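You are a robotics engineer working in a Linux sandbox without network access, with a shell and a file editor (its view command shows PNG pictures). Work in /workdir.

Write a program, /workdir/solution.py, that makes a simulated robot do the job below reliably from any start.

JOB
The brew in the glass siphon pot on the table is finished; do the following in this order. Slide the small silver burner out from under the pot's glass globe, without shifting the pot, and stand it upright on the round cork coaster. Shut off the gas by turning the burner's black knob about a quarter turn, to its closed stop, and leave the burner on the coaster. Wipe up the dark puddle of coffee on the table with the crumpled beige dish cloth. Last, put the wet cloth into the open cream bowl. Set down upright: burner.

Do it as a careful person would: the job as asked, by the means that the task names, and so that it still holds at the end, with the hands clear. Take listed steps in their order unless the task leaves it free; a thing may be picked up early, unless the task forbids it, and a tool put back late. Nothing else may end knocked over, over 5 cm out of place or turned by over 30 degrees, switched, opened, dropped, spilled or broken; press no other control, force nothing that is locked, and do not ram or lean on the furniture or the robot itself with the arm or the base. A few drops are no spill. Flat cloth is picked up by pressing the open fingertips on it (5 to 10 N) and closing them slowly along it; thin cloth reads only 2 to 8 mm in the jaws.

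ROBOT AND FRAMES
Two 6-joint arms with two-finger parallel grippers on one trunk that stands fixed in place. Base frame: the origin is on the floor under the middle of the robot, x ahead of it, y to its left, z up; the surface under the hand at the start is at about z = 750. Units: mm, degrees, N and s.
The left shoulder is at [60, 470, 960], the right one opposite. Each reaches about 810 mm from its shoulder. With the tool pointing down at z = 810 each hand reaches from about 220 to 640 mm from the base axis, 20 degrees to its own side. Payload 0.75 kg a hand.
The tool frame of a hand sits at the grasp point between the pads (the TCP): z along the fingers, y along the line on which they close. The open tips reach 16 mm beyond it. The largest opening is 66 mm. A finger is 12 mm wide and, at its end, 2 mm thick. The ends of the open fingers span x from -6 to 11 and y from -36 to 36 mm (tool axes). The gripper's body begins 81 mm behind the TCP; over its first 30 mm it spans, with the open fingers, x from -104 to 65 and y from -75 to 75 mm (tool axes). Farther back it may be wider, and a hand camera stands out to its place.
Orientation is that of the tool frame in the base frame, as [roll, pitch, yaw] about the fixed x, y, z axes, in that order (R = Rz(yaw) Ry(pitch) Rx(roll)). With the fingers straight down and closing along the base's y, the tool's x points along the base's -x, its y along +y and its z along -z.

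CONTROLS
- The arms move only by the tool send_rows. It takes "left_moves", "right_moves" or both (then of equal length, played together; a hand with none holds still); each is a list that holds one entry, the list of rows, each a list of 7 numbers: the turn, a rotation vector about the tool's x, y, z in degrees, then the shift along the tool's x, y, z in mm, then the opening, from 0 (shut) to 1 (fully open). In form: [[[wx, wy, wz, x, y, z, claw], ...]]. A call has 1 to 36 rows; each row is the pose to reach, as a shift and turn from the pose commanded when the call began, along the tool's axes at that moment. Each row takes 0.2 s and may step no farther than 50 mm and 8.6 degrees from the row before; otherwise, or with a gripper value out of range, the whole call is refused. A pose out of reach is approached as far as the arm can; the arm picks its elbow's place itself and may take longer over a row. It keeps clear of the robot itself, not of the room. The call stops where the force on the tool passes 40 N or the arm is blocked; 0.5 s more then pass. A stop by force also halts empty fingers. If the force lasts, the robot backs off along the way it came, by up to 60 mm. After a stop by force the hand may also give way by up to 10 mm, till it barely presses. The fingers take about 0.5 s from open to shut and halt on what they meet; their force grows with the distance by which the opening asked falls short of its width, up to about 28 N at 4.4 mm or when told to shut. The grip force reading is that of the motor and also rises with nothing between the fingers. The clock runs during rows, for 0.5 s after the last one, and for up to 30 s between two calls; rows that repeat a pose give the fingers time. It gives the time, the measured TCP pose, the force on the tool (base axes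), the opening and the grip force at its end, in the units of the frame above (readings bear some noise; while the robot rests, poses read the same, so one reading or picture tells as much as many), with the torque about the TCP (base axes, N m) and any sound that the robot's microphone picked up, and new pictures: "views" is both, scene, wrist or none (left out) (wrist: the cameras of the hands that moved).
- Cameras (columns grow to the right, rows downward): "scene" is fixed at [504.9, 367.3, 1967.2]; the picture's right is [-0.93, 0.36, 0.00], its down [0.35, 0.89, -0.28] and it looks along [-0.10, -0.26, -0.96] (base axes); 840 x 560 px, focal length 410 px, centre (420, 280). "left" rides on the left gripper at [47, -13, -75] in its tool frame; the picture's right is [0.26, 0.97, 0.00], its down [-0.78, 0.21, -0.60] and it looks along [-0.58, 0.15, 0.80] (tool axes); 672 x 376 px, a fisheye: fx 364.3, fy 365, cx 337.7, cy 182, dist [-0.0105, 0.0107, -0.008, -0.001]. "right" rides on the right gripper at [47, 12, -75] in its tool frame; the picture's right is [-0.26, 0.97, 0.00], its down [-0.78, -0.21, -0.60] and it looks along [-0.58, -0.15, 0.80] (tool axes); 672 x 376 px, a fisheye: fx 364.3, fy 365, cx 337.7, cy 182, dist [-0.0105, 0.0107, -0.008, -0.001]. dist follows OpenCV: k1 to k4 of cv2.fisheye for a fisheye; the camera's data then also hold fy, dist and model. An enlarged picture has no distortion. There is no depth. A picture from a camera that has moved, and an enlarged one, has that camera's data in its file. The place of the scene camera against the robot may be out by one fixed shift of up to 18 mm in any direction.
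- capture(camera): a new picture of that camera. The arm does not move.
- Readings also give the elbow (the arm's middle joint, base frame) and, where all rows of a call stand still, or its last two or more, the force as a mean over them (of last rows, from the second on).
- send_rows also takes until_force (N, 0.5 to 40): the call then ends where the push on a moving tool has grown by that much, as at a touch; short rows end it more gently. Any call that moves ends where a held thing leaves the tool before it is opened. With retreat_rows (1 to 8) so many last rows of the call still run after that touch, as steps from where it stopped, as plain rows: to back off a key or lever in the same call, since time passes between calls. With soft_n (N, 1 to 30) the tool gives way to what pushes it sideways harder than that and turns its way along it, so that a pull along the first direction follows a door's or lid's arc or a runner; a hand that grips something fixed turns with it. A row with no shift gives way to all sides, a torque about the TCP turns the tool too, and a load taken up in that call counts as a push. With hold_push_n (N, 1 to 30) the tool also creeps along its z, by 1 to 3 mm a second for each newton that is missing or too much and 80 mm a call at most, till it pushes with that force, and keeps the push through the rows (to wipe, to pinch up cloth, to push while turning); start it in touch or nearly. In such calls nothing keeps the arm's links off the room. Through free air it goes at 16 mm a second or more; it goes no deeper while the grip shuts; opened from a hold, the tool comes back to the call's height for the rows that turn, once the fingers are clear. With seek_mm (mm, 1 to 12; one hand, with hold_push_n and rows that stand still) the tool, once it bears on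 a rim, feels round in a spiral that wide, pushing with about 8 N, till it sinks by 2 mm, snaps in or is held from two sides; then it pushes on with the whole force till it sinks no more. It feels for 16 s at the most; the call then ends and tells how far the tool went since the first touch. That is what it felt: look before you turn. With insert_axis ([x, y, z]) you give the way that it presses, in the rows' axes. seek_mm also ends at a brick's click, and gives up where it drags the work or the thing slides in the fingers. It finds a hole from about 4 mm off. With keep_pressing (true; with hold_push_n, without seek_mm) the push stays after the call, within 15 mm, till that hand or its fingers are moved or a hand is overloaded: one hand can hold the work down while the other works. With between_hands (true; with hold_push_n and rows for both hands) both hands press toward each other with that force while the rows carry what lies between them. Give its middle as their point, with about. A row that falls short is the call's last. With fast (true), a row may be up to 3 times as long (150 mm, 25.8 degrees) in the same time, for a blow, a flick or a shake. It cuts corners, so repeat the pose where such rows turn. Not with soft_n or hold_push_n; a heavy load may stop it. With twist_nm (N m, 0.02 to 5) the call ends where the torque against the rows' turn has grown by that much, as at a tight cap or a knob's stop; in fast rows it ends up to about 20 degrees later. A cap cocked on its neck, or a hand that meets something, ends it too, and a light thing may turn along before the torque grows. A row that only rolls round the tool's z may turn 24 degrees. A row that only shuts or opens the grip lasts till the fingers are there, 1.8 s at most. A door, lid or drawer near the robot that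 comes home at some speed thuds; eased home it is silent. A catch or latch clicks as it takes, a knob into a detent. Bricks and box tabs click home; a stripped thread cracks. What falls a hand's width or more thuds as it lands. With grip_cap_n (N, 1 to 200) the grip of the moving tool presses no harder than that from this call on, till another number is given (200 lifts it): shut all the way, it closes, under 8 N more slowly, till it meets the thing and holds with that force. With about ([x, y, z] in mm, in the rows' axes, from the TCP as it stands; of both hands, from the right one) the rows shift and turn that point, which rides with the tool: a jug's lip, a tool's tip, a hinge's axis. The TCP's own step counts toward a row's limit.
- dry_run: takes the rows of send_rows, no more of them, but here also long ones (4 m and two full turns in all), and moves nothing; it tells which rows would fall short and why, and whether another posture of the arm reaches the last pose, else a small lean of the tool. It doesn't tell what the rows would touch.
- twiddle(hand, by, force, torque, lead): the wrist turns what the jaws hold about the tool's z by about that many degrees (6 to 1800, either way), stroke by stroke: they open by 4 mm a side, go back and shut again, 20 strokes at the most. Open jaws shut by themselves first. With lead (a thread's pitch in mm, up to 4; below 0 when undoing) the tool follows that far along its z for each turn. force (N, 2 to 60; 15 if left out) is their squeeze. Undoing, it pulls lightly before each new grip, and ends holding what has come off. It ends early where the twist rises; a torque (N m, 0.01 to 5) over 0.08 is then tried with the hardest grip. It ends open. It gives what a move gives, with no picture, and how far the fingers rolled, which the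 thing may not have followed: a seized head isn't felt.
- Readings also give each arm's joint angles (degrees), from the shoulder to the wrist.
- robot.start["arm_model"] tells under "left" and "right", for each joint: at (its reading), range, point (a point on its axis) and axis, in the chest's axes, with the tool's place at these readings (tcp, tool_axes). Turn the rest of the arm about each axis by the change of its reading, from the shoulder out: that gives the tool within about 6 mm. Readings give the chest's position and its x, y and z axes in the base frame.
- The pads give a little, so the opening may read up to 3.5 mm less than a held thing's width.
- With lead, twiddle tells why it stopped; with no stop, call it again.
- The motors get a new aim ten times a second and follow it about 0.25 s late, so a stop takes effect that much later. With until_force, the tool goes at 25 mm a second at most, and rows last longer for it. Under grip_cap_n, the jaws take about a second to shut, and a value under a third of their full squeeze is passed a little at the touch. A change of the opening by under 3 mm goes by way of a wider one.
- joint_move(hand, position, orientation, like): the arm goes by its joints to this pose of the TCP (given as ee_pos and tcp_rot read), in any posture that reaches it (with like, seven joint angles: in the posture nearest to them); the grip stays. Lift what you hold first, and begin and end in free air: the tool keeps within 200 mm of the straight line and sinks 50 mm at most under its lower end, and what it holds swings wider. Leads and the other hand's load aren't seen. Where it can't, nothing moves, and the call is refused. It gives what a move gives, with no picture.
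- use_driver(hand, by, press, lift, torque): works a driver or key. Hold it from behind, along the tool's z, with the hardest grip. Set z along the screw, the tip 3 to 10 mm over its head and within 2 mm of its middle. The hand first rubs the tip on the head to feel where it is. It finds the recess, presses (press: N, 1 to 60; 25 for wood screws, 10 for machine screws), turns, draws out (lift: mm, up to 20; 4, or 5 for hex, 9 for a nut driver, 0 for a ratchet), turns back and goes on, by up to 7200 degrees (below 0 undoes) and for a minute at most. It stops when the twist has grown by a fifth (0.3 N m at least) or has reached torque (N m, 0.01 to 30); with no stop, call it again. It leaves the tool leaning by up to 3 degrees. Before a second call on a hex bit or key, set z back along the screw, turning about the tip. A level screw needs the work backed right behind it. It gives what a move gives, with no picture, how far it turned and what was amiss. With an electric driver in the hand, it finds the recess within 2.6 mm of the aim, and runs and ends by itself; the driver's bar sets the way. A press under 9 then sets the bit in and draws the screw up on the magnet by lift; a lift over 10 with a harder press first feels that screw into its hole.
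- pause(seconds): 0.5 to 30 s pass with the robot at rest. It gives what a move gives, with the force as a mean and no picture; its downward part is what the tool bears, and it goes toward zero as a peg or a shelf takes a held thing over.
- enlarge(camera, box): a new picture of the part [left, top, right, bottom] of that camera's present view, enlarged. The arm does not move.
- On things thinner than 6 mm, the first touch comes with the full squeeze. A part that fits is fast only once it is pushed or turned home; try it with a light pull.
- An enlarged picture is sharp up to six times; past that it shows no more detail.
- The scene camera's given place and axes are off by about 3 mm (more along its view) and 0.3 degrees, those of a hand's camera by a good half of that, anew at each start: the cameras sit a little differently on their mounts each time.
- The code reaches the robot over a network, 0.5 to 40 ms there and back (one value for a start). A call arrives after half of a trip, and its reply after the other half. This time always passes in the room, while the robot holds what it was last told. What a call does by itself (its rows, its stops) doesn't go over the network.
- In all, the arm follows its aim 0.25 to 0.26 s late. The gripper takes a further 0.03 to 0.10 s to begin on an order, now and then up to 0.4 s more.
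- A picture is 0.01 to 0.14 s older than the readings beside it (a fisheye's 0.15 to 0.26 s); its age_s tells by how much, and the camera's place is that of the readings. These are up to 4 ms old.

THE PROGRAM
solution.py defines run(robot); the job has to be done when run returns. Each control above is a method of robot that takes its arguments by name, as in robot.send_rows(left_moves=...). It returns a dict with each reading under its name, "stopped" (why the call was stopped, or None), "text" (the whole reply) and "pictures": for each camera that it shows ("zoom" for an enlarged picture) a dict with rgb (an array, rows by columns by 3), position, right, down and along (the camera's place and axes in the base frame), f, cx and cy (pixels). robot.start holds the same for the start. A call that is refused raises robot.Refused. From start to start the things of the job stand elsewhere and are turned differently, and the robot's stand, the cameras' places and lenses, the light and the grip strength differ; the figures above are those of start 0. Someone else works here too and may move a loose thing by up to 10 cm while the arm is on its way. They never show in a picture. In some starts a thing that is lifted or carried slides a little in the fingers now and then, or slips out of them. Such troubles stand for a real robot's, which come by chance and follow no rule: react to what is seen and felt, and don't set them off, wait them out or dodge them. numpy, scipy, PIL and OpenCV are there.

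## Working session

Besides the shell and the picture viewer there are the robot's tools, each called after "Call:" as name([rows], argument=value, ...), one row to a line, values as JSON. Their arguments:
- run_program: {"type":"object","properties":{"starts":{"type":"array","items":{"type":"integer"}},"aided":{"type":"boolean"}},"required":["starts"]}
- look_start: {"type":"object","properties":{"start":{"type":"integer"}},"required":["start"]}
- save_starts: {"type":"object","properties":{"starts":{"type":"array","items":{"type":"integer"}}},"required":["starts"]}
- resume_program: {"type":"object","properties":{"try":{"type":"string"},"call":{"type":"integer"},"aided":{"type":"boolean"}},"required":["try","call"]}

Start 0 reads:
t: 0.0
left_ee_pos: [309.7, 172.2, 1107.9]
left_tcp_rot: [179.5, -0.5, -180.0]
left_wrist_force: [0.3, 0.7, -1.2]
left_moment: [-0.04, -0.04, 0.02]
left_opening: 65.9
left_grip_force: 0.1
left_joint angles: [50.0, 7.2, 0.0, 71.7, 0.1, 101.8, 50.0]
left_elbow: [121.9, 396.0, 1250.1]
right_ee_pos: [335.1, -114.6, 1003.4]
right_tcp_rot: [-179.4, -0.4, -179.9]
right_wrist_force: [-0.1, -0.3, -0.1]
right_moment: [0.04, 0.0, -0.03]
right_opening: 65.9
right_grip_force: 0.1
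right_joint angles: [52.3, 18.8, 0.0, 75.4, 0.0, 86.6, 52.2]
right_elbow: [154.1, -349.0, 1225.0]
chest position: [0.1, 0.0, 960.0]
chest axes: [[1.0, 0.0, 0.0], [0.0, 1.0, 0.0], [0.0, 0.0, 1.0]]
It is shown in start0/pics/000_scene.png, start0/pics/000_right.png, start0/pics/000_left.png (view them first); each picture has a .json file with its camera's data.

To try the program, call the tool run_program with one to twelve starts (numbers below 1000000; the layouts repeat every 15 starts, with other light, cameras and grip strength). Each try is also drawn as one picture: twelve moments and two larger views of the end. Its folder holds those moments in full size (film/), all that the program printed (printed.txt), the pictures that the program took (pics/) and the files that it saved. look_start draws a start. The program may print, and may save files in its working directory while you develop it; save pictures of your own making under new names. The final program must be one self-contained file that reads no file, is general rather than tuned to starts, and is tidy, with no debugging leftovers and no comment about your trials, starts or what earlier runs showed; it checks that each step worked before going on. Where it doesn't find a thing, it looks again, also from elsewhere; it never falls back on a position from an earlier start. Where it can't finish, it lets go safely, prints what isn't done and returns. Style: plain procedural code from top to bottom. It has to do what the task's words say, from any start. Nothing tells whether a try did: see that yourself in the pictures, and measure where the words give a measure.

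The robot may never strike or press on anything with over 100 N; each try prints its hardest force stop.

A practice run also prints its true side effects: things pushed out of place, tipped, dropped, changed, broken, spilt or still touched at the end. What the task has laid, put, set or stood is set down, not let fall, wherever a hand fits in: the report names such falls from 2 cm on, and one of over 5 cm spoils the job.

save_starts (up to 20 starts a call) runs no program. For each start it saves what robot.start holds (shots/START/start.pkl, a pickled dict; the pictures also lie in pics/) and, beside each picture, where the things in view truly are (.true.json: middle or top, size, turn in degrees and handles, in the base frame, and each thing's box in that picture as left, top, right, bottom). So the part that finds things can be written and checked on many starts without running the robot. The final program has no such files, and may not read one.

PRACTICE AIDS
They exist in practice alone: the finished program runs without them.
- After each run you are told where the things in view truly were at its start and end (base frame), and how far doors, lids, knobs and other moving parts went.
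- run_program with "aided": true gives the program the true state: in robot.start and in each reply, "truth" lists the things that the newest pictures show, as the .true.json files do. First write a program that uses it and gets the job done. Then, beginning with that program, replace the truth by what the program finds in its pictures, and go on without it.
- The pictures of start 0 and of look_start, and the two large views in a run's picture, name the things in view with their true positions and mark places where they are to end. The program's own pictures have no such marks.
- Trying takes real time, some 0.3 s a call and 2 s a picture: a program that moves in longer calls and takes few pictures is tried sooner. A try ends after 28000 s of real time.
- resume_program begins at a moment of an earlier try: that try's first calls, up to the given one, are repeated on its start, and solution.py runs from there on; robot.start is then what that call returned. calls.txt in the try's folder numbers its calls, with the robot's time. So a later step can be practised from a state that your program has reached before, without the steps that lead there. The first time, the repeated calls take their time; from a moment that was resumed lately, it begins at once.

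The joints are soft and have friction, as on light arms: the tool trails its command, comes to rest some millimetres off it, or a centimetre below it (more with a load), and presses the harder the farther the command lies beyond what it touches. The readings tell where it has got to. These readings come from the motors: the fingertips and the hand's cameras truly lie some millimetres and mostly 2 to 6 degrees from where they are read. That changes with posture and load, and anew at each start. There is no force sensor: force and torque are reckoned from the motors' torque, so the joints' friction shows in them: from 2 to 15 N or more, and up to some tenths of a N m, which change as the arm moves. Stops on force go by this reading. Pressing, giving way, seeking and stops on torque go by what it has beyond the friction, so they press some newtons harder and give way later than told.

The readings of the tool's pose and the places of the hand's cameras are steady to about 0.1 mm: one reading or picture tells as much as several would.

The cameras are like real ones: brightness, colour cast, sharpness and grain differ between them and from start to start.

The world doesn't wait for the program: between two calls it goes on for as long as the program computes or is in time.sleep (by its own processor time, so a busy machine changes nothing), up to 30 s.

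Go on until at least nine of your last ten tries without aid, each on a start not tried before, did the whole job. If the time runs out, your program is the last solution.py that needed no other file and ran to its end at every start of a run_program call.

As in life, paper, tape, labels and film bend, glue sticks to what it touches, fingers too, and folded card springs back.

```bash
cd /workdir; ls -laR . | head -50; cat start0/pics/*.json; nproc; python3 -V
```

```text
.:
total 16
drwxr-xr-x  4 agent agent 4096 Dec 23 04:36 .
drwxr-xr-x 22 root  root  4096 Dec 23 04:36 ..
drwxr-xr-x  2 agent agent 4096 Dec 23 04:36 pics
drwxr-xr-x  3 agent agent 4096 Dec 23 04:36 start0

./pics:
total 8
drwxr-xr-x 2 agent agent 4096 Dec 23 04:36 .
drwxr-xr-x 4 agent agent 4096 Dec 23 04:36 ..

./start0:
total 12
drwxr-xr-x 3 agent agent 4096 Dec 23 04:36 .
drwxr-xr-x 4 agent agent 4096 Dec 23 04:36 ..
drwxr-xr-x 2 agent agent 4096 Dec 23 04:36 pics

./start0/pics:
total 1304
drwxr-xr-x 2 agent agent   4096 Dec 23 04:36 .
drwxr-xr-x 3 agent agent   4096 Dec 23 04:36 ..
-rw-r--r-- 1 agent agent    272 Jan  1  1970 000_left.json
-rw-r--r-- 1 agent agent 348826 Jan  1  1970 000_left.png
-rw-r--r-- 1 agent agent    275 Jan  1  1970 000_right.json
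-rw-r--r-- 1 agent agent 380474 Jan  1  1970 000_right.png
-rw-r--r-- 1 agent agent    195 Jan  1  1970 000_scene.json
-rw-r--r-- 1 agent agent 580893 Jan  1  1970 000_scene.png
{"position": [262.7, 159.6, 1184.2], "right": [-0.2554, 0.9668, 0.0105], "down": [0.7807, 0.1997, 0.5922], "along": [0.5705, 0.1595, -0.8057], "f": 364.3, "cx": 337.7, "cy": 182.0, "fy": 365.0, "dist": [-0.0105, 0.0107, -0.008, -0.001], "model": "fisheye", "age_s": 0.182}{"position": [288.6, -100.2, 1078.5], "right": [0.2557, 0.9667, -0.0124], "down": [0.7797, -0.1985, 0.5939], "along": [0.5716, -0.1615, -0.8045], "f": 364.3, "cx": 337.7, "cy": 182.0, "fy": 365.0, "dist": [-0.0105, 0.0107, -0.008, -0.001], "model": "fisheye", "age_s": 0.208}{"position": [504.9, 367.3, 1967.2], "right": [-0.9315, 0.3638, 0.0], "down": [0.349, 0.8937, -0.2819], "along": [-0.1025, -0.2625, -0.9595], "f": 409.8, "cx": 420.0, "cy": 280.0, "age_s": 0.094}2
Python 3.13.15
```

View /workdir/start0/pics/000_scene.png

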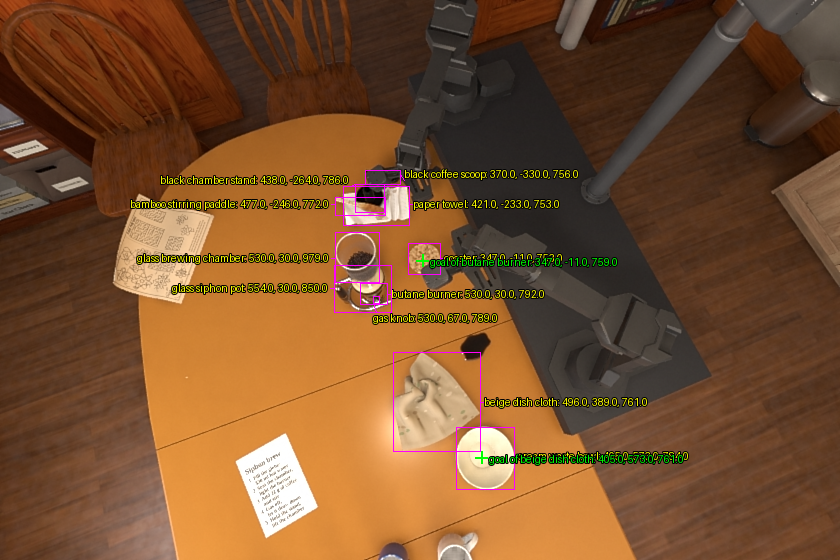

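View /workdir/start0/pics/000_right.png

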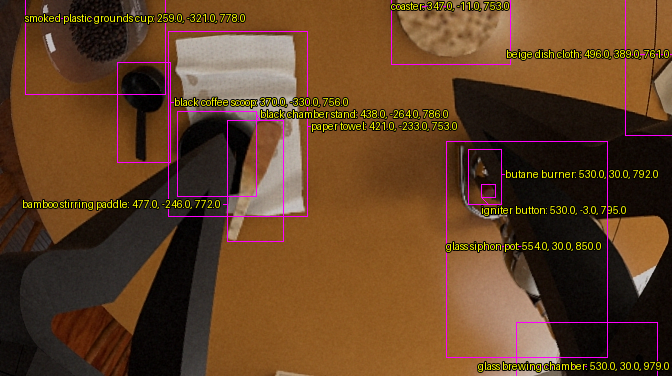

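View /workdir/start0/pics/000_left.png

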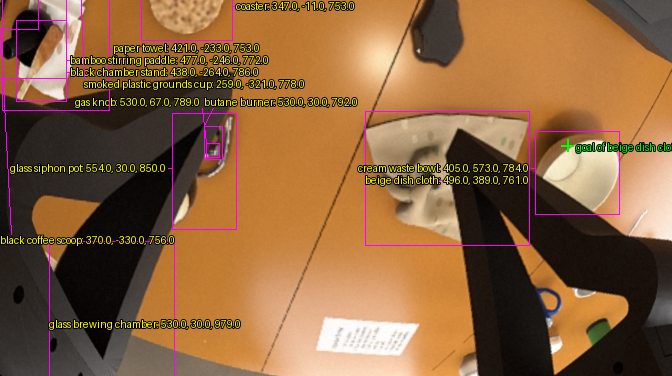

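Call:
save_starts(starts=[0,1,2,3,4,5,6,7,8,9,10,11,12,13,14])

```text
shots/0: start.pkl, pics/000_scene.true.json, pics/000_right.true.json, pics/000_left.true.json
shots/1: start.pkl, pics/000_scene.true.json, pics/000_right.true.json, pics/000_left.true.json
shots/2: start.pkl, pics/000_scene.true.json, pics/000_right.true.json, pics/000_left.true.json
shots/3: start.pkl, pics/000_scene.true.json, pics/000_right.true.json, pics/000_left.true.json
shots/4: start.pkl, pics/000_scene.true.json, pics/000_right.true.json, pics/000_left.true.json
shots/5: start.pkl, pics/000_scene.true.json, pics/000_right.true.json, pics/000_left.true.json
shots/6: start.pkl, pics/000_scene.true.json, pics/000_right.true.json, pics/000_left.true.json
shots/7: start.pkl, pics/000_scene.true.json, pics/000_right.true.json, pics/000_left.true.json
shots/8: start.pkl, pics/000_scene.true.json, pics/000_right.true.json, pics/000_left.true.json
shots/9: start.pkl, pics/000_scene.true.json, pics/000_right.true.json, pics/000_left.true.json
shots/10: start.pkl, pics/000_scene.true.json, pics/000_right.true.json, pics/000_left.true.json
shots/11: start.pkl, pics/000_scene.true.json, pics/000_right.true.json, pics/000_left.true.json
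shots/12: start.pkl, pics/000_scene.true.json, pics/000_right.true.json, pics/000_left.true.json
shots/13: start.pkl, pics/000_scene.true.json, pics/000_right.true.json, pics/000_left.true.json
shots/14: start.pkl, pics/000_scene.true.json, pics/000_right.true.json, pics/000_left.true.json
```

```bash
cd /workdir; ls shots/0 shots/0/pics; cat shots/0/pics/000_scene.true.json; echo; python3 -c "
import pickle,pprint
d=pickle.load(open('shots/0/start.pkl','rb'))
for k,v in d.items():
    if k=='pictures':
        for c,p in v.items(): print(c,{a:(b if a!='rgb' else b.shape) for a,b in p.items()})
    else: print(k,repr(v))
"; pip list 2>/dev/null
```

```text
shots/0:
pics
start.pkl

shots/0/pics:
000_left.json
000_left.png
000_left.true.json
000_right.json
000_right.png
000_right.true.json
000_scene.json
000_scene.png
000_scene.true.json
{"time_s": 0.0, "things": [{"name": "butane burner", "centre": [530.0, 30.0, 792.0], "size": [83.0, 83.0, 83.0], "yaw": -180.0, "tilt": 0, "foot_top_z": [750.0, 833.0], "box": [360, 283, 387, 304]}, {"name": "coaster", "centre": [347.0, -11.0, 753.0], "size": [100.0, 100.0, 6.0], "yaw": -107.0, "tilt": 0, "foot_top_z": [750.0, 756.0], "box": [408, 243, 440, 274]}, {"name": "gas knob", "centre": [530.0, 67.0, 789.0], "handles": [[530.0, 69.0, 789.0]], "moves": "turns", "axis": [0.0, 1.0, 0.0], "pivot": [530.0, 61.0, 789.0], "now": 90.0, "shut_open": [0.0, 120.0], "box": [373, 296, 379, 303]}, {"name": "beige dish cloth", "centre": [496.0, 389.0, 761.0], "corners": [[459.0, 255.0, 754.0], [583.0, 361.0, 762.0], [605.0, 488.0, 755.0], [369.0, 473.0, 754.0]], "top_z": 796.0, "own_corners": [[521.0, 366.0, 753.0], [459.0, 255.0, 754.0], [369.0, 473.0, 754.0], [605.0, 488.0, 755.0]], "lies_open": 0.68, "box": [393, 352, 480, 451]}, {"name": "cream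 waste bowl", "centre": [405.0, 573.0, 784.0], "size": [150.0, 148.0, 68.0], "yaw": 5.0, "tilt": 0, "foot_top_z": [750.0, 818.0], "box": [456, 427, 514, 489]}, {"name": "glass brewing chamber", "centre": [530.0, 30.0, 979.0], "size": [88.0, 86.0, 253.0], "yaw": 180.0, "tilt": 0, "foot_top_z": [852.0, 1105.0], "box": [335, 232, 379, 282]}, {"name": "paper towel", "centre": [421.0, -233.0, 753.0], "corners": [[514.0, -315.0, 751.0], [538.0, -204.0, 752.0], [342.0, -155.0, 760.0], [311.0, -265.0, 751.0]], "top_z": 763.0, "own_corners": [[538.0, -204.0, 752.0], [342.0, -155.0, 760.0], [311.0, -265.0, 751.0], [514.0, -315.0, 751.0]], "lies_open": 0.93, "box": [343, 186, 409, 225]}, {"name": "bamboo stirring paddle", "centre": [477.0, -246.0, 772.0], "size": [163.0, 27.0, 5.0], "yaw": 142.0, "tilt": 0, "foot_top_z": [770.0, 775.0], "box": [335, 197, 385, 215]}, {"name": "black chamber stand", "centre": [438.0, -264.0, 786.0], "size": [92.0, 91.0, 70.0], "yaw": -180.0, "tilt": 0, "foot_top_z": [751.0, 821.0], "box": [355, 184, 384, 212]}, {"name": "igniter button", "centre": [530.0, -3.0, 795.0], "moves": "slides", "axis": [0.0, 0.0, -1.0], "now": -0.0, "shut_open": [0.0, 4.0]}, {"name": "black coffee scoop", "centre": [370.0, -330.0, 756.0], "size": [124.0, 47.0, 24.0], "yaw": 142.0, "tilt": 13, "foot_top_z": [731.0, 782.0], "box": [365, 170, 400, 184]}, {"name": "glass siphon pot", "centre": [554.0, 30.0, 850.0], "size": [146.0, 113.0, 201.0], "yaw": 180.0, "tilt": 0, "foot_top_z": [750.0, 951.0], "handles": [[613.0, 30.0, 835.0]], "box": [334, 265, 391, 312]}, {"name": "smoked plastic grounds cup", "centre": [259.0, -321.0, 778.0], "size": [101.0, 100.0, 56.0], "yaw": 172.0, "tilt": 0, "foot_top_z": [750.0, 806.0]}]}
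stopped None
text 't: 0.0\nleft_ee_pos: [309.7, 172.2, 1107.9]\nleft_tcp_rot: [179.5, -0.5, -180.0]\nleft_wrist_force: [0.3, 0.7, -1.2]\nleft_moment: [-0.04, -0.04, 0.02]\nleft_opening: 65.9\nleft_grip_force: 0.1\nleft_joint angles: [50.0, 7.2, 0.0, 71.7, 0.1, 101.8, 50.0]\nleft_elbow: [121.9, 396.0, 1250.1]\nright_ee_pos: [335.1, -114.6, 1003.4]\nright_tcp_rot: [-179.4, -0.4, -179.9]\nright_wrist_force: [-0.1, -0.3, -0.1]\nright_moment: [0.04, 0.0, -0.03]\nright_opening: 65.9\nright_grip_force: 0.1\nright_joint angles: [52.3, 18.8, 0.0, 75.4, 0.0, 86.6, 52.2]\nright_elbow: [154.1, -349.0, 1225.0]\nchest position: [0.1, 0.0, 960.0]\nchest axes: [[1.0, 0.0, 0.0], [0.0, 1.0, 0.0], [0.0, 0.0, 1.0]]'
t 0.0
left_ee_pos [309.7, 172.2, 1107.9]
left_tcp_rot [179.5, -0.5, -180.0]
left_wrist_force [0.3, 0.7, -1.2]
left_moment [-0.04, -0.04, 0.02]
left_opening 65.9
left_grip_force 0.1
left_joint angles [50.0, 7.2, 0.0, 71.7, 0.1, 101.8, 50.0]
left_elbow [121.9, 396.0, 1250.1]
right_ee_pos [335.1, -114.6, 1003.4]
right_tcp_rot [-179.4, -0.4, -179.9]
right_wrist_force [-0.1, -0.3, -0.1]
right_moment [0.04, 0.0, -0.03]
right_opening 65.9
right_grip_force 0.1
right_joint angles [52.3, 18.8, 0.0, 75.4, 0.0, 86.6, 52.2]
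right_elbow [154.1, -349.0, 1225.0]
chest position [0.1, 0.0, 960.0]
chest axes [[1.0, 0.0, 0.0], [0.0, 1.0, 0.0], [0.0, 0.0, 1.0]]
scene {'position': array([ 504.9,  367.3, 1967.2]), 'right': array([-0.9315,  0.3638,  0.    ]), 'down': array([ 0.349 ,  0.8937, -0.2819]), 'along': array([-0.1025, -0.2625, -0.9595]), 'f': 409.8, 'cx': 420.0, 'cy': 280.0, 'age_s': 0.094, 'rgb': (560, 840, 3)}
right {'position': array([ 288.6, -100.2, 1078.5]), 'right': array([ 0.2557,  0.9667, -0.0124]), 'down': array([ 0.7797, -0.1985,  0.5939]), 'along': array([ 0.5716, -0.1615, -0.8045]), 'f': 364.3, 'cx': 337.7, 'cy': 182.0, 'fy': 365.0, 'dist': array([-0.0105,  0.0107, -0.008 , -0.001 ]), 'model': 'fisheye', 'age_s': 0.208, 'rgb': (376, 672, 3)}
left {'position': array([ 262.7,  159.6, 1184.2]), 'right': array([-0.2554,  0.9668,  0.0105]), 'down': array([0.7807, 0.1997, 0.5922]), 'along': array([ 0.5705,  0.1595, -0.8057]), 'f': 364.3, 'cx': 337.7, 'cy': 182.0, 'fy': 365.0, 'dist': array([-0.0105,  0.0107, -0.008 , -0.001 ]), 'model': 'fisheye', 'age_s': 0.182, 'rgb': (376, 672, 3)}
arm_model {'left': {'at': [49.99, 7.19, 0.0, 71.75, 0.07, 101.76, 49.97], 'range': [[-175.0, 175.0], [-104.0, 70.0], [0.0, 0.0], [2.0, 178.0], [-175.0, 175.0], [-105.0, 126.0], [-175.0, 175.0]], 'point': [[60.0, 470.0, -48.1], [60.0, 470.0, 0.0], [60.0, 470.0, 0.0], [122.1, 396.0, 290.2], [248.3, 245.6, 328.5], [311.4, 170.5, 347.7], [310.5, 171.4, 243.0]], 'axis': [[0.0, 0.0, -1.0], [0.766, 0.6429, 0.0], [0.0, 0.0, 0.0], [0.766, 0.6429, 0.0], [-0.631, 0.7517, -0.1918], [0.7661, 0.6427, -0.0012], [0.0088, -0.0086, 0.9999]], 'slides': [False, False, False, False, False, False, False], 'tcp': [309.7, 172.2, 148.0], 'tool_axes': [[-1.0, -0.0002, 0.008], [-0.0001, 1.0, 0.0086], [-0.008, 0.0086, -0.9999]]}, 'right':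 {'at': [52.27, 18.76, 0.0, 75.4, -0.05, 86.59, 52.16], 'range': [[-175.0, 175.0], [-104.0, 70.0], [0.0, 0.0], [2.0, 178.0], [-175.0, 175.0], [-105.0, 126.0], [-175.0, 175.0]], 'point': [[60.0, -470.0, -48.0], [60.0, -470.0, 0.0], [60.0, -470.0, 0.0], [153.5, -349.1, 264.9], [275.6, -191.3, 250.4], [336.6, -112.4, 243.1], [335.9, -113.6, 138.4]], 'axis': [[0.0, 0.0, 1.0], [-0.7909, 0.6119, 0.0], [0.0, 0.0, 0.0], [-0.7909, 0.6119, 0.0], [0.6103, 0.7889, -0.0727], [-0.791, 0.6118, -0.0009], [-0.0074, -0.011, -0.9999]], 'slides': [False, False, False, False, False, False, False], 'tcp': [335.2, -114.6, 43.4], 'tool_axes': [[-1.0, -0.0012, 0.0066], [-0.0013, 0.9999, -0.011], [-0.0066, -0.011, -0.9999]]}}
```

```bash
cd /workdir; cat > summ.py <<'E'
import json,pickle,sys,numpy as np
for s in sys.argv[1:]:
    d=pickle.load(open(f'shots/{s}/start.pkl','rb'))
    T={}
    for c in ['scene','left','right']:
        for t in json.load(open(f'shots/{s}/pics/000_{c}.true.json'))['things']: T.setdefault(t['name'],t)
    print('---',s,'L',d['left_ee_pos'],'R',d['right_ee_pos'],'cam',d['pictures']['scene']['position'],d['pictures']['scene']['f'], d['chest position'], d['arm_model']['left']['point'][1])
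    for n,t in T.items():
        print('   ',n,t['centre'],t.get('size',''),t.get('yaw',''),t.get('axis',''),t.get('now',''),t.get('handles',''),t.get('top_z',''))
E
python3 summ.py 0 1 2 3 4 5 6 7 8 9 10 11 12 13 14
python3 -c "
from PIL import Image
for k,rng in enumerate([range(0,4),range(4,8),range(8,12),range(12,15)]):
    M=Image.new('RGB',(1680,1120))
    for i,s in enumerate(rng):
        M.paste(Image.open(f'shots/{s}/pics/000_scene.png'),((i%2)*840,(i//2)*560))
    M.save(f'pics/m{k}.png')
"
```

```text
--- 0 L [309.7, 172.2, 1107.9] R [335.1, -114.6, 1003.4] cam [ 504.9  367.3 1967.2] 409.8 [0.1, 0.0, 960.0] [60.0, 470.0, 0.0]
    butane burner [530.0, 30.0, 792.0] [83.0, 83.0, 83.0] -180.0    
    coaster [347.0, -11.0, 753.0] [100.0, 100.0, 6.0] -107.0    
    gas knob [530.0, 67.0, 789.0]   [0.0, 1.0, 0.0] 90.0 [[530.0, 69.0, 789.0]] 
    beige dish cloth [496.0, 389.0, 761.0]      796.0
    cream waste bowl [405.0, 573.0, 784.0] [150.0, 148.0, 68.0] 5.0    
    glass brewing chamber [530.0, 30.0, 979.0] [88.0, 86.0, 253.0] 180.0    
    paper towel [421.0, -233.0, 753.0]      763.0
    bamboo stirring paddle [477.0, -246.0, 772.0] [163.0, 27.0, 5.0] 142.0    
    black chamber stand [438.0, -264.0, 786.0] [92.0, 91.0, 70.0] -180.0    
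    igniter button [530.0, -3.0, 795.0]   [0.0, 0.0, -1.0] -0.0  
    black coffee scoop [370.0, -330.0, 756.0] [124.0, 47.0, 24.0] 142.0    
    glass siphon pot [554.0, 30.0, 850.0] [146.0, 113.0, 201.0] 180.0   [[613.0, 30.0, 835.0]] 
    smoked plastic grounds cup [259.0, -321.0, 778.0] [101.0, 100.0, 56.0] 172.0    
--- 1 L [320.2, 152.1, 1026.0] R [329.8, -130.2, 1054.0] cam [ 283.5  219.5 2025.6] 394.0 [-0.1, -0.0, 959.7] [60.0, 470.0, 0.0]
    butane burner [580.0, -20.0, 792.0] [83.0, 83.0, 83.0] -180.0    
    coaster [419.0, -97.0, 753.0] [100.0, 100.0, 6.0] -51.0    
    gas knob [580.0, 17.0, 789.0]   [0.0, 1.0, 0.0] 90.0 [[580.0, 19.0, 789.0]] 
    beige dish cloth [546.0, 339.0, 761.0]      796.0
    cream waste bowl [287.0, 493.0, 784.0] [150.0, 148.0, 68.0] -166.0    
    glass brewing chamber [580.0, -20.0, 979.0] [88.0, 86.0, 253.0] 180.0    
    paper towel [471.0, -283.0, 753.0]      763.0
    igniter button [580.0, -53.0, 795.0]   [0.0, 0.0, -1.0] -0.0  
    glass siphon pot [604.0, -20.0, 850.0] [146.0, 113.0, 201.0] 180.0   [[663.0, -20.0, 835.0]] 
    smoked plastic grounds cup [309.0, -371.0, 778.0] [101.0, 100.0, 56.0] 172.0    
    black chamber stand [488.0, -314.0, 786.0] [92.0, 91.0, 70.0] -180.0    
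    bamboo stirring paddle [527.0, -296.0, 772.0] [163.0, 27.0, 5.0] 142.0    
    black coffee scoop [420.0, -380.0, 756.0] [124.0, 47.0, 24.0] 142.0    
--- 2 L [316.1, 161.1, 1088.1] R [285.7, -48.9, 1056.8] cam [ 271.6  261.5 1984.7] 382.5 [-0.1, -0.1, 960.0] [60.0, 470.0, 0.0]
    butane burner [530.0, 30.0, 792.0] [83.0, 83.0, 83.0] 180.0    
    coaster [389.0, 6.0, 753.0] [100.0, 100.0, 6.0] -73.0    
    gas knob [530.0, 67.0, 789.0]   [0.0, 1.0, 0.0] 90.0 [[530.0, 68.0, 789.0]] 
    beige dish cloth [496.0, 388.0, 761.0]      796.0
    cream waste bowl [302.0, 542.0, 784.0] [150.0, 148.0, 68.0] 4.0    
    glass brewing chamber [530.0, 30.0, 979.0] [88.0, 86.0, 253.0] 180.0    
    glass siphon pot [554.0, 30.0, 850.0] [146.0, 113.0, 201.0] 180.0   [[613.0, 30.0, 835.0]] 
    igniter button [530.0, -3.0, 795.0]   [0.0, 0.0, -1.0] -0.0  
    paper towel [421.0, -234.0, 753.0]      763.0
    bamboo stirring paddle [477.0, -246.0, 772.0] [163.0, 27.0, 5.0] 142.0    
    black chamber stand [438.0, -264.0, 786.0] [92.0, 91.0, 70.0] 180.0    
    smoked plastic grounds cup [259.0, -321.0, 778.0] [101.0, 100.0, 56.0] 172.0    
    black coffee scoop [370.0, -330.0, 756.0] [124.0, 47.0, 24.0] 142.0    
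--- 3 L [383.9, 226.1, 1038.0] R [339.3, -99.0, 1003.2] cam [ 392.1  260.2 2070.4] 406.7 [-0.1, 0.1, 960.1] [60.0, 470.0, 0.0]
    butane burner [530.0, 30.0, 792.0] [83.0, 83.0, 83.0] 180.0    
    coaster [262.0, -79.0, 753.0] [100.0, 100.0, 6.0] 7.0    
    beige dish cloth [496.0, 388.0, 761.0]      796.0
    cream waste bowl [330.0, 669.0, 784.0] [150.0, 148.0, 68.0] 87.0    
    glass brewing chamber [530.0, 30.0, 979.0] [88.0, 86.0, 253.0] 180.0    
    igniter button [530.0, -3.0, 795.0]   [0.0, 0.0, -1.0] -0.0  
    paper towel [421.0, -234.0, 753.0]      763.0
    bamboo stirring paddle [477.0, -246.0, 772.0] [163.0, 27.0, 5.0] 142.0    
    glass siphon pot [554.0, 30.0, 850.0] [146.0, 113.0, 201.0] 180.0   [[613.0, 30.0, 835.0]] 
    black chamber stand [438.0, -264.0, 786.0] [92.0, 91.0, 70.0] 180.0    
    black coffee scoop [370.0, -330.0, 756.0] [124.0, 47.0, 24.0] 142.0    
    smoked plastic grounds cup [259.0, -321.0, 778.0] [101.0, 100.0, 56.0] 172.0    
--- 4 L [329.4, 308.9, 1109.1] R [287.3, -38.3, 1053.1] cam [ 247.7  430.4 2025.7] 393.2 [-0.1, -0.1, 960.0] [60.0, 470.0, 0.0]
    butane burner [530.0, 80.0, 792.0] [83.0, 83.0, 83.0] -180.0    
    coaster [312.0, 4.0, 753.0] [100.0, 100.0, 6.0] -138.0    
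    beige dish cloth [496.0, 439.0, 761.0]      796.0
    cream waste bowl [358.0, 684.0, 784.0] [150.0, 148.0, 68.0] 120.0    
    glass brewing chamber [530.0, 80.0, 979.0] [88.0, 86.0, 253.0] 180.0    
    paper towel [421.0, -183.0, 753.0]      763.0
    smoked plastic grounds cup [259.0, -271.0, 778.0] [101.0, 100.0, 56.0] 172.0    
    black chamber stand [438.0, -214.0, 786.0] [92.0, 91.0, 70.0] -180.0    
    igniter button [530.0, 47.0, 795.0]   [0.0, 0.0, -1.0] -0.0  
    bamboo stirring paddle [477.0, -196.0, 772.0] [163.0, 27.0, 5.0] 142.0    
    glass siphon pot [554.0, 80.0, 850.0] [146.0, 113.0, 201.0] 180.0   [[613.0, 80.0, 835.0]] 
    black coffee scoop [370.0, -280.0, 756.0] [124.0, 47.0, 24.0] 142.0    
--- 5 L [292.0, 201.2, 1102.8] R [348.5, -62.6, 1033.6] cam [ 197.1  328.9 1987.4] 451.9 [0.1, -0.1, 960.0] [60.0, 470.0, 0.0]
    butane burner [580.0, 80.0, 792.0] [83.0, 83.0, 83.0] 180.0    
    coaster [289.0, 31.0, 753.0] [100.0, 100.0, 6.0] 161.0    
    gas knob [580.0, 117.0, 789.0]   [0.0, 1.0, 0.0] 90.0 [[580.0, 118.0, 789.0]] 
    beige dish cloth [546.0, 438.0, 761.0]      796.0
    cream waste bowl [340.0, 602.0, 784.0] [150.0, 148.0, 68.0] 67.0    
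    glass brewing chamber [580.0, 80.0, 979.0] [88.0, 86.0, 253.0] 180.0    
    paper towel [471.0, -184.0, 753.0]      763.0
    black chamber stand [488.0, -214.0, 786.0] [92.0, 91.0, 70.0] 180.0    
    smoked plastic grounds cup [309.0, -271.0, 778.0] [101.0, 100.0, 56.0] 172.0    
    bamboo stirring paddle [527.0, -196.0, 772.0] [163.0, 27.0, 5.0] 142.0    
    black coffee scoop [420.0, -280.0, 756.0] [124.0, 47.0, 24.0] 142.0    
    igniter button [580.0, 47.0, 795.0]   [0.0, 0.0, -1.0] -0.0  
    glass siphon pot [604.0, 80.0, 850.0] [146.0, 113.0, 201.0] 180.0   [[663.0, 80.0, 835.0]] 
--- 6 L [371.2, 193.2, 1033.5] R [334.8, -116.6, 1042.7] cam [ 355.1  371.  2010.5] 417.1 [0.0, -0.2, 960.0] [60.0, 470.0, 0.0]
    butane burner [580.0, -20.0, 792.0] [83.0, 83.0, 83.0] 180.0    
    coaster [262.0, -116.0, 753.0] [100.0, 100.0, 6.0] -44.0    
    gas knob [580.0, 17.0, 789.0]   [0.0, 1.0, 0.0] 90.0 [[580.0, 18.0, 789.0]] 
    beige dish cloth [546.0, 338.0, 761.0]      796.0
    cream waste bowl [264.0, 542.0, 784.0] [150.0, 148.0, 68.0] 2.0    
    glass brewing chamber [580.0, -20.0, 979.0] [88.0, 86.0, 253.0] 180.0    
    igniter button [580.0, -53.0, 795.0]   [0.0, 0.0, -1.0] -0.0  
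    glass siphon pot [604.0, -20.0, 850.0] [146.0, 113.0, 201.0] 180.0   [[663.0, -20.0, 835.0]] 
    paper towel [471.0, -284.0, 753.0]      763.0
    black chamber stand [488.0, -314.0, 786.0] [92.0, 91.0, 70.0] 180.0    
    smoked plastic grounds cup [309.0, -371.0, 778.0] [101.0, 100.0, 56.0] 172.0    
    bamboo stirring paddle [527.0, -296.0, 772.0] [163.0, 27.0, 5.0] 142.0    
    black coffee scoop [420.0, -380.0, 756.0] [124.0, 47.0, 24.0] 142.0    
--- 7 L [289.6, 204.3, 1128.7] R [275.7, -91.6, 1062.8] cam [ 269.7  437.1 1967.4] 401.0 [0.1, -0.0, 960.0] [60.0, 470.0, 0.0]
    butane burner [580.0, 30.0, 792.0] [83.0, 83.0, 83.0] 180.0    
    coaster [438.0, -20.0, 753.0] [100.0, 100.0, 6.0] 125.0    
    gas knob [580.0, 67.0, 789.0]   [0.0, 1.0, 0.0] 90.0 [[580.0, 68.0, 789.0]] 
    beige dish cloth [546.0, 388.0, 761.0]      796.0
    cream waste bowl [259.0, 548.0, 784.0] [150.0, 148.0, 68.0] 75.0    
    glass brewing chamber [580.0, 30.0, 979.0] [88.0, 86.0, 253.0] 180.0    
    smoked plastic grounds cup [309.0, -321.0, 778.0] [101.0, 100.0, 56.0] 172.0    
    paper towel [471.0, -234.0, 753.0]      763.0
    black coffee scoop [420.0, -330.0, 756.0] [124.0, 47.0, 24.0] 142.0    
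    black chamber stand [488.0, -264.0, 786.0] [92.0, 91.0, 70.0] 180.0    
    bamboo stirring paddle [527.0, -246.0, 772.0] [163.0, 27.0, 5.0] 142.0    
    igniter button [580.0, -3.0, 795.0]   [0.0, 0.0, -1.0] -0.0  
    glass siphon pot [604.0, 30.0, 850.0] [146.0, 113.0, 201.0] 180.0   [[663.0, 30.0, 835.0]] 
--- 8 L [375.2, 185.1, 1003.8] R [334.8, -115.2, 1004.1] cam [ 504.6  382.2 1984.8] 419.1 [-0.0, 0.0, 960.1] [60.0, 470.0, 0.0]
    butane burner [530.0, -20.0, 792.0] [83.0, 83.0, 83.0] -180.0    
    coaster [235.0, -126.0, 753.0] [100.0, 100.0, 6.0] -138.0    
    gas knob [530.0, 17.0, 789.0]   [0.0, 1.0, 0.0] 90.0 [[530.0, 19.0, 789.0]] 
    beige dish cloth [496.0, 339.0, 761.0]      796.0
    cream waste bowl [398.0, 510.0, 784.0] [150.0, 148.0, 68.0] -48.0    
    glass brewing chamber [530.0, -20.0, 979.0] [88.0, 86.0, 253.0] 180.0    
    igniter button [530.0, -53.0, 795.0]   [0.0, 0.0, -1.0] -0.0  
    glass siphon pot [554.0, -20.0, 850.0] [146.0, 113.0, 201.0] 180.0   [[613.0, -20.0, 835.0]] 
    paper towel [421.0, -283.0, 753.0]      763.0
    bamboo stirring paddle [477.0, -296.0, 772.0] [163.0, 27.0, 5.0] 142.0    
    black chamber stand [438.0, -314.0, 786.0] [92.0, 91.0, 70.0] -180.0    
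    black coffee scoop [370.0, -380.0, 756.0] [124.0, 47.0, 24.0] 142.0    
    smoked plastic grounds cup [259.0, -371.0, 778.0] [101.0, 100.0, 56.0] 172.0    
--- 9 L [313.7, 165.1, 1097.6] R [349.4, -55.6, 1033.8] cam [ 441.2  343.1 2029.6] 412.4 [0.2, 0.0, 960.0] [60.0, 470.0, 0.0]
    butane burner [530.0, 30.0, 792.0] [83.0, 83.0, 83.0] 180.0    
    coaster [276.0, -69.0, 753.0] [100.0, 100.0, 6.0] -69.0    
    gas knob [530.0, 67.0, 789.0]   [0.0, 1.0, 0.0] 90.0 [[530.0, 68.0, 789.0]] 
    beige dish cloth [496.0, 388.0, 761.0]      796.0
    cream waste bowl [293.0, 630.0, 784.0] [150.0, 148.0, 68.0] -152.0    
    glass brewing chamber [530.0, 30.0, 979.0] [88.0, 86.0, 253.0] 180.0    
    glass siphon pot [554.0, 30.0, 850.0] [146.0, 113.0, 201.0] 180.0   [[613.0, 30.0, 835.0]] 
    igniter button [530.0, -3.0, 795.0]   [0.0, 0.0, -1.0] -0.0  
    paper towel [421.0, -234.0, 753.0]      763.0
    bamboo stirring paddle [477.0, -246.0, 772.0] [163.0, 27.0, 5.0] 142.0    
    black chamber stand [438.0, -264.0, 786.0] [92.0, 91.0, 70.0] 180.0    
    black coffee scoop [370.0, -330.0, 756.0] [124.0, 47.0, 24.0] 142.0    
    smoked plastic grounds cup [259.0, -321.0, 778.0] [101.0, 100.0, 56.0] 172.0    
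--- 10 L [297.7, 192.9, 1120.7] R [279.4, -77.5, 1073.6] cam [ 310.1  274.5 2067.3] 364.7 [0.0, 0.0, 960.0] [60.0, 470.0, 0.0]
    butane burner [580.0, 30.0, 792.0] [83.0, 83.0, 83.0] 180.0    
    coaster [421.0, -68.0, 753.0] [100.0, 100.0, 6.0] 53.0    
    gas knob [580.0, 67.0, 789.0]   [0.0, 1.0, 0.0] 90.0 [[580.0, 68.0, 789.0]] 
    beige dish cloth [546.0, 388.0, 761.0]      796.0
    cream waste bowl [286.0, 642.0, 784.0] [150.0, 148.0, 68.0] 120.0    
    glass brewing chamber [580.0, 30.0, 979.0] [88.0, 86.0, 253.0] 180.0    
    smoked plastic grounds cup [309.0, -321.0, 778.0] [101.0, 100.0, 56.0] 172.0    
    paper towel [471.0, -234.0, 753.0]      763.0
    black coffee scoop [420.0, -330.0, 756.0] [124.0, 47.0, 24.0] 142.0    
    black chamber stand [488.0, -264.0, 786.0] [92.0, 91.0, 70.0] 180.0    
    igniter button [580.0, -3.0, 795.0]   [0.0, 0.0, -1.0] -0.0  
    bamboo stirring paddle [527.0, -246.0, 772.0] [163.0, 27.0, 5.0] 142.0    
    glass siphon pot [604.0, 30.0, 850.0] [146.0, 113.0, 201.0] 180.0   [[663.0, 30.0, 835.0]] 
--- 11 L [313.1, 166.4, 1105.3] R [337.1, -107.9, 1003.9] cam [ 386.8  237.1 2026.9] 360.1 [-0.0, 0.0, 960.0] [60.0, 470.0, 0.0]
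    butane burner [530.0, 30.0, 792.0] [83.0, 83.0, 83.0] -180.0    
    coaster [221.0, -117.0, 753.0] [100.0, 100.0, 6.0] -28.0    
    gas knob [530.0, 67.0, 789.0]   [0.0, 1.0, 0.0] 90.0 [[530.0, 69.0, 789.0]] 
    beige dish cloth [496.0, 389.0, 761.0]      796.0
    cream waste bowl [272.0, 542.0, 784.0] [150.0, 148.0, 68.0] 65.0    
    glass brewing chamber [530.0, 30.0, 979.0] [88.0, 86.0, 253.0] 180.0    
    paper towel [421.0, -233.0, 753.0]      763.0
    bamboo stirring paddle [477.0, -246.0, 772.0] [163.0, 27.0, 5.0] 142.0    
    black chamber stand [438.0, -264.0, 786.0] [92.0, 91.0, 70.0] -180.0    
    igniter button [530.0, -3.0, 795.0]   [0.0, 0.0, -1.0] -0.0  
    glass siphon pot [554.0, 30.0, 850.0] [146.0, 113.0, 201.0] 180.0   [[613.0, 30.0, 835.0]] 
    black coffee scoop [370.0, -330.0, 756.0] [124.0, 47.0, 24.0] 142.0    
    smoked plastic grounds cup [259.0, -321.0, 778.0] [101.0, 100.0, 56.0] 172.0    
--- 12 L [394.1, 217.7, 1003.4] R [336.8, -108.4, 1023.9] cam [ -80.1  326.2 2332.3] 678.2 [-0.0, 0.0, 960.1] [60.0, 470.0, 0.0]
    butane burner [530.0, 30.0, 792.0] [83.0, 83.0, 83.0] 180.0    
    coaster [236.0, -112.0, 753.0] [100.0, 100.0, 6.0] 73.0    
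    gas knob [530.0, 67.0, 789.0]   [0.0, 1.0, 0.0] 90.0 [[530.0, 68.0, 789.0]] 
    beige dish cloth [496.0, 388.0, 761.0]      796.0
    cream waste bowl [358.0, 599.0, 784.0] [150.0, 148.0, 68.0] 66.0    
    glass brewing chamber [530.0, 30.0, 979.0] [88.0, 86.0, 253.0] 180.0    
    glass siphon pot [554.0, 30.0, 850.0] [146.0, 113.0, 201.0] 180.0   [[613.0, 30.0, 835.0]] 
    paper towel [421.0, -234.0, 753.0]      763.0
    bamboo stirring paddle [477.0, -246.0, 772.0] [163.0, 27.0, 5.0] 142.0    
    igniter button [530.0, -3.0, 795.0]   [0.0, 0.0, -1.0] -0.0  
    black chamber stand [438.0, -264.0, 786.0] [92.0, 91.0, 70.0] 180.0    
    black coffee scoop [370.0, -330.0, 756.0] [124.0, 47.0, 24.0] 142.0    
    smoked plastic grounds cup [259.0, -321.0, 778.0] [101.0, 100.0, 56.0] 172.0    
--- 13 L [295.0, 196.4, 1097.3] R [345.8, -75.1, 1002.6] cam [ 284.4  439.  2282.5] 538.2 [0.0, -0.1, 959.9] [60.0, 470.0, 0.0]
    butane burner [580.0, 30.0, 792.0] [83.0, 83.0, 83.0] -180.0    
    coaster [365.0, -7.0, 753.0] [100.0, 100.0, 6.0] 39.0    
    gas knob [580.0, 67.0, 789.0]   [0.0, 1.0, 0.0] 90.0 [[580.0, 69.0, 789.0]] 
    beige dish cloth [545.0, 389.0, 761.0]      796.0
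    cream waste bowl [407.0, 517.0, 784.0] [150.0, 148.0, 68.0] 3.0    
    glass brewing chamber [580.0, 30.0, 979.0] [88.0, 86.0, 253.0] 180.0    
    igniter button [580.0, -3.0, 795.0]   [0.0, 0.0, -1.0] -0.0  
    paper towel [471.0, -233.0, 753.0]      763.0
    glass siphon pot [604.0, 30.0, 850.0] [146.0, 113.0, 201.0] 180.0   [[663.0, 30.0, 835.0]] 
    bamboo stirring paddle [527.0, -246.0, 772.0] [163.0, 27.0, 5.0] 142.0    
    black chamber stand [488.0, -264.0, 786.0] [92.0, 91.0, 70.0] -180.0    
    smoked plastic grounds cup [309.0, -321.0, 778.0] [101.0, 100.0, 56.0] 172.0    
    black coffee scoop [420.0, -330.0, 756.0] [124.0, 47.0, 24.0] 142.0    
--- 14 L [300.2, 188.6, 1090.3] R [331.2, -126.2, 1004.1] cam [ 293.2  161.3 2040.8] 350.0 [0.1, -0.1, 959.9] [60.0, 470.0, 0.0]
    butane burner [580.0, 30.0, 792.0] [83.0, 83.0, 83.0] -180.0    
    coaster [267.0, -107.0, 753.0] [100.0, 100.0, 6.0] -131.0    
    gas knob [580.0, 67.0, 789.0]   [0.0, 1.0, 0.0] 90.0 [[580.0, 69.0, 789.0]] 
    beige dish cloth [546.0, 389.0, 761.0]      796.0
    cream waste bowl [269.0, 564.0, 784.0] [150.0, 148.0, 68.0] -92.0    
    glass brewing chamber [580.0, 30.0, 979.0] [88.0, 86.0, 253.0] 180.0    
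    smoked plastic grounds cup [309.0, -321.0, 778.0] [101.0, 100.0, 56.0] 172.0    
    paper towel [471.0, -233.0, 753.0]      763.0
    black chamber stand [488.0, -264.0, 786.0] [92.0, 91.0, 70.0] -180.0    
    black coffee scoop [420.0, -330.0, 756.0] [124.0, 47.0, 24.0] 142.0    
    bamboo stirring paddle [527.0, -246.0, 772.0] [163.0, 27.0, 5.0] 142.0    
    igniter button [580.0, -3.0, 795.0]   [0.0, 0.0, -1.0] -0.0  
    glass siphon pot [604.0, 30.0, 850.0] [146.0, 113.0, 201.0] 180.0   [[663.0, 30.0, 835.0]] 
```

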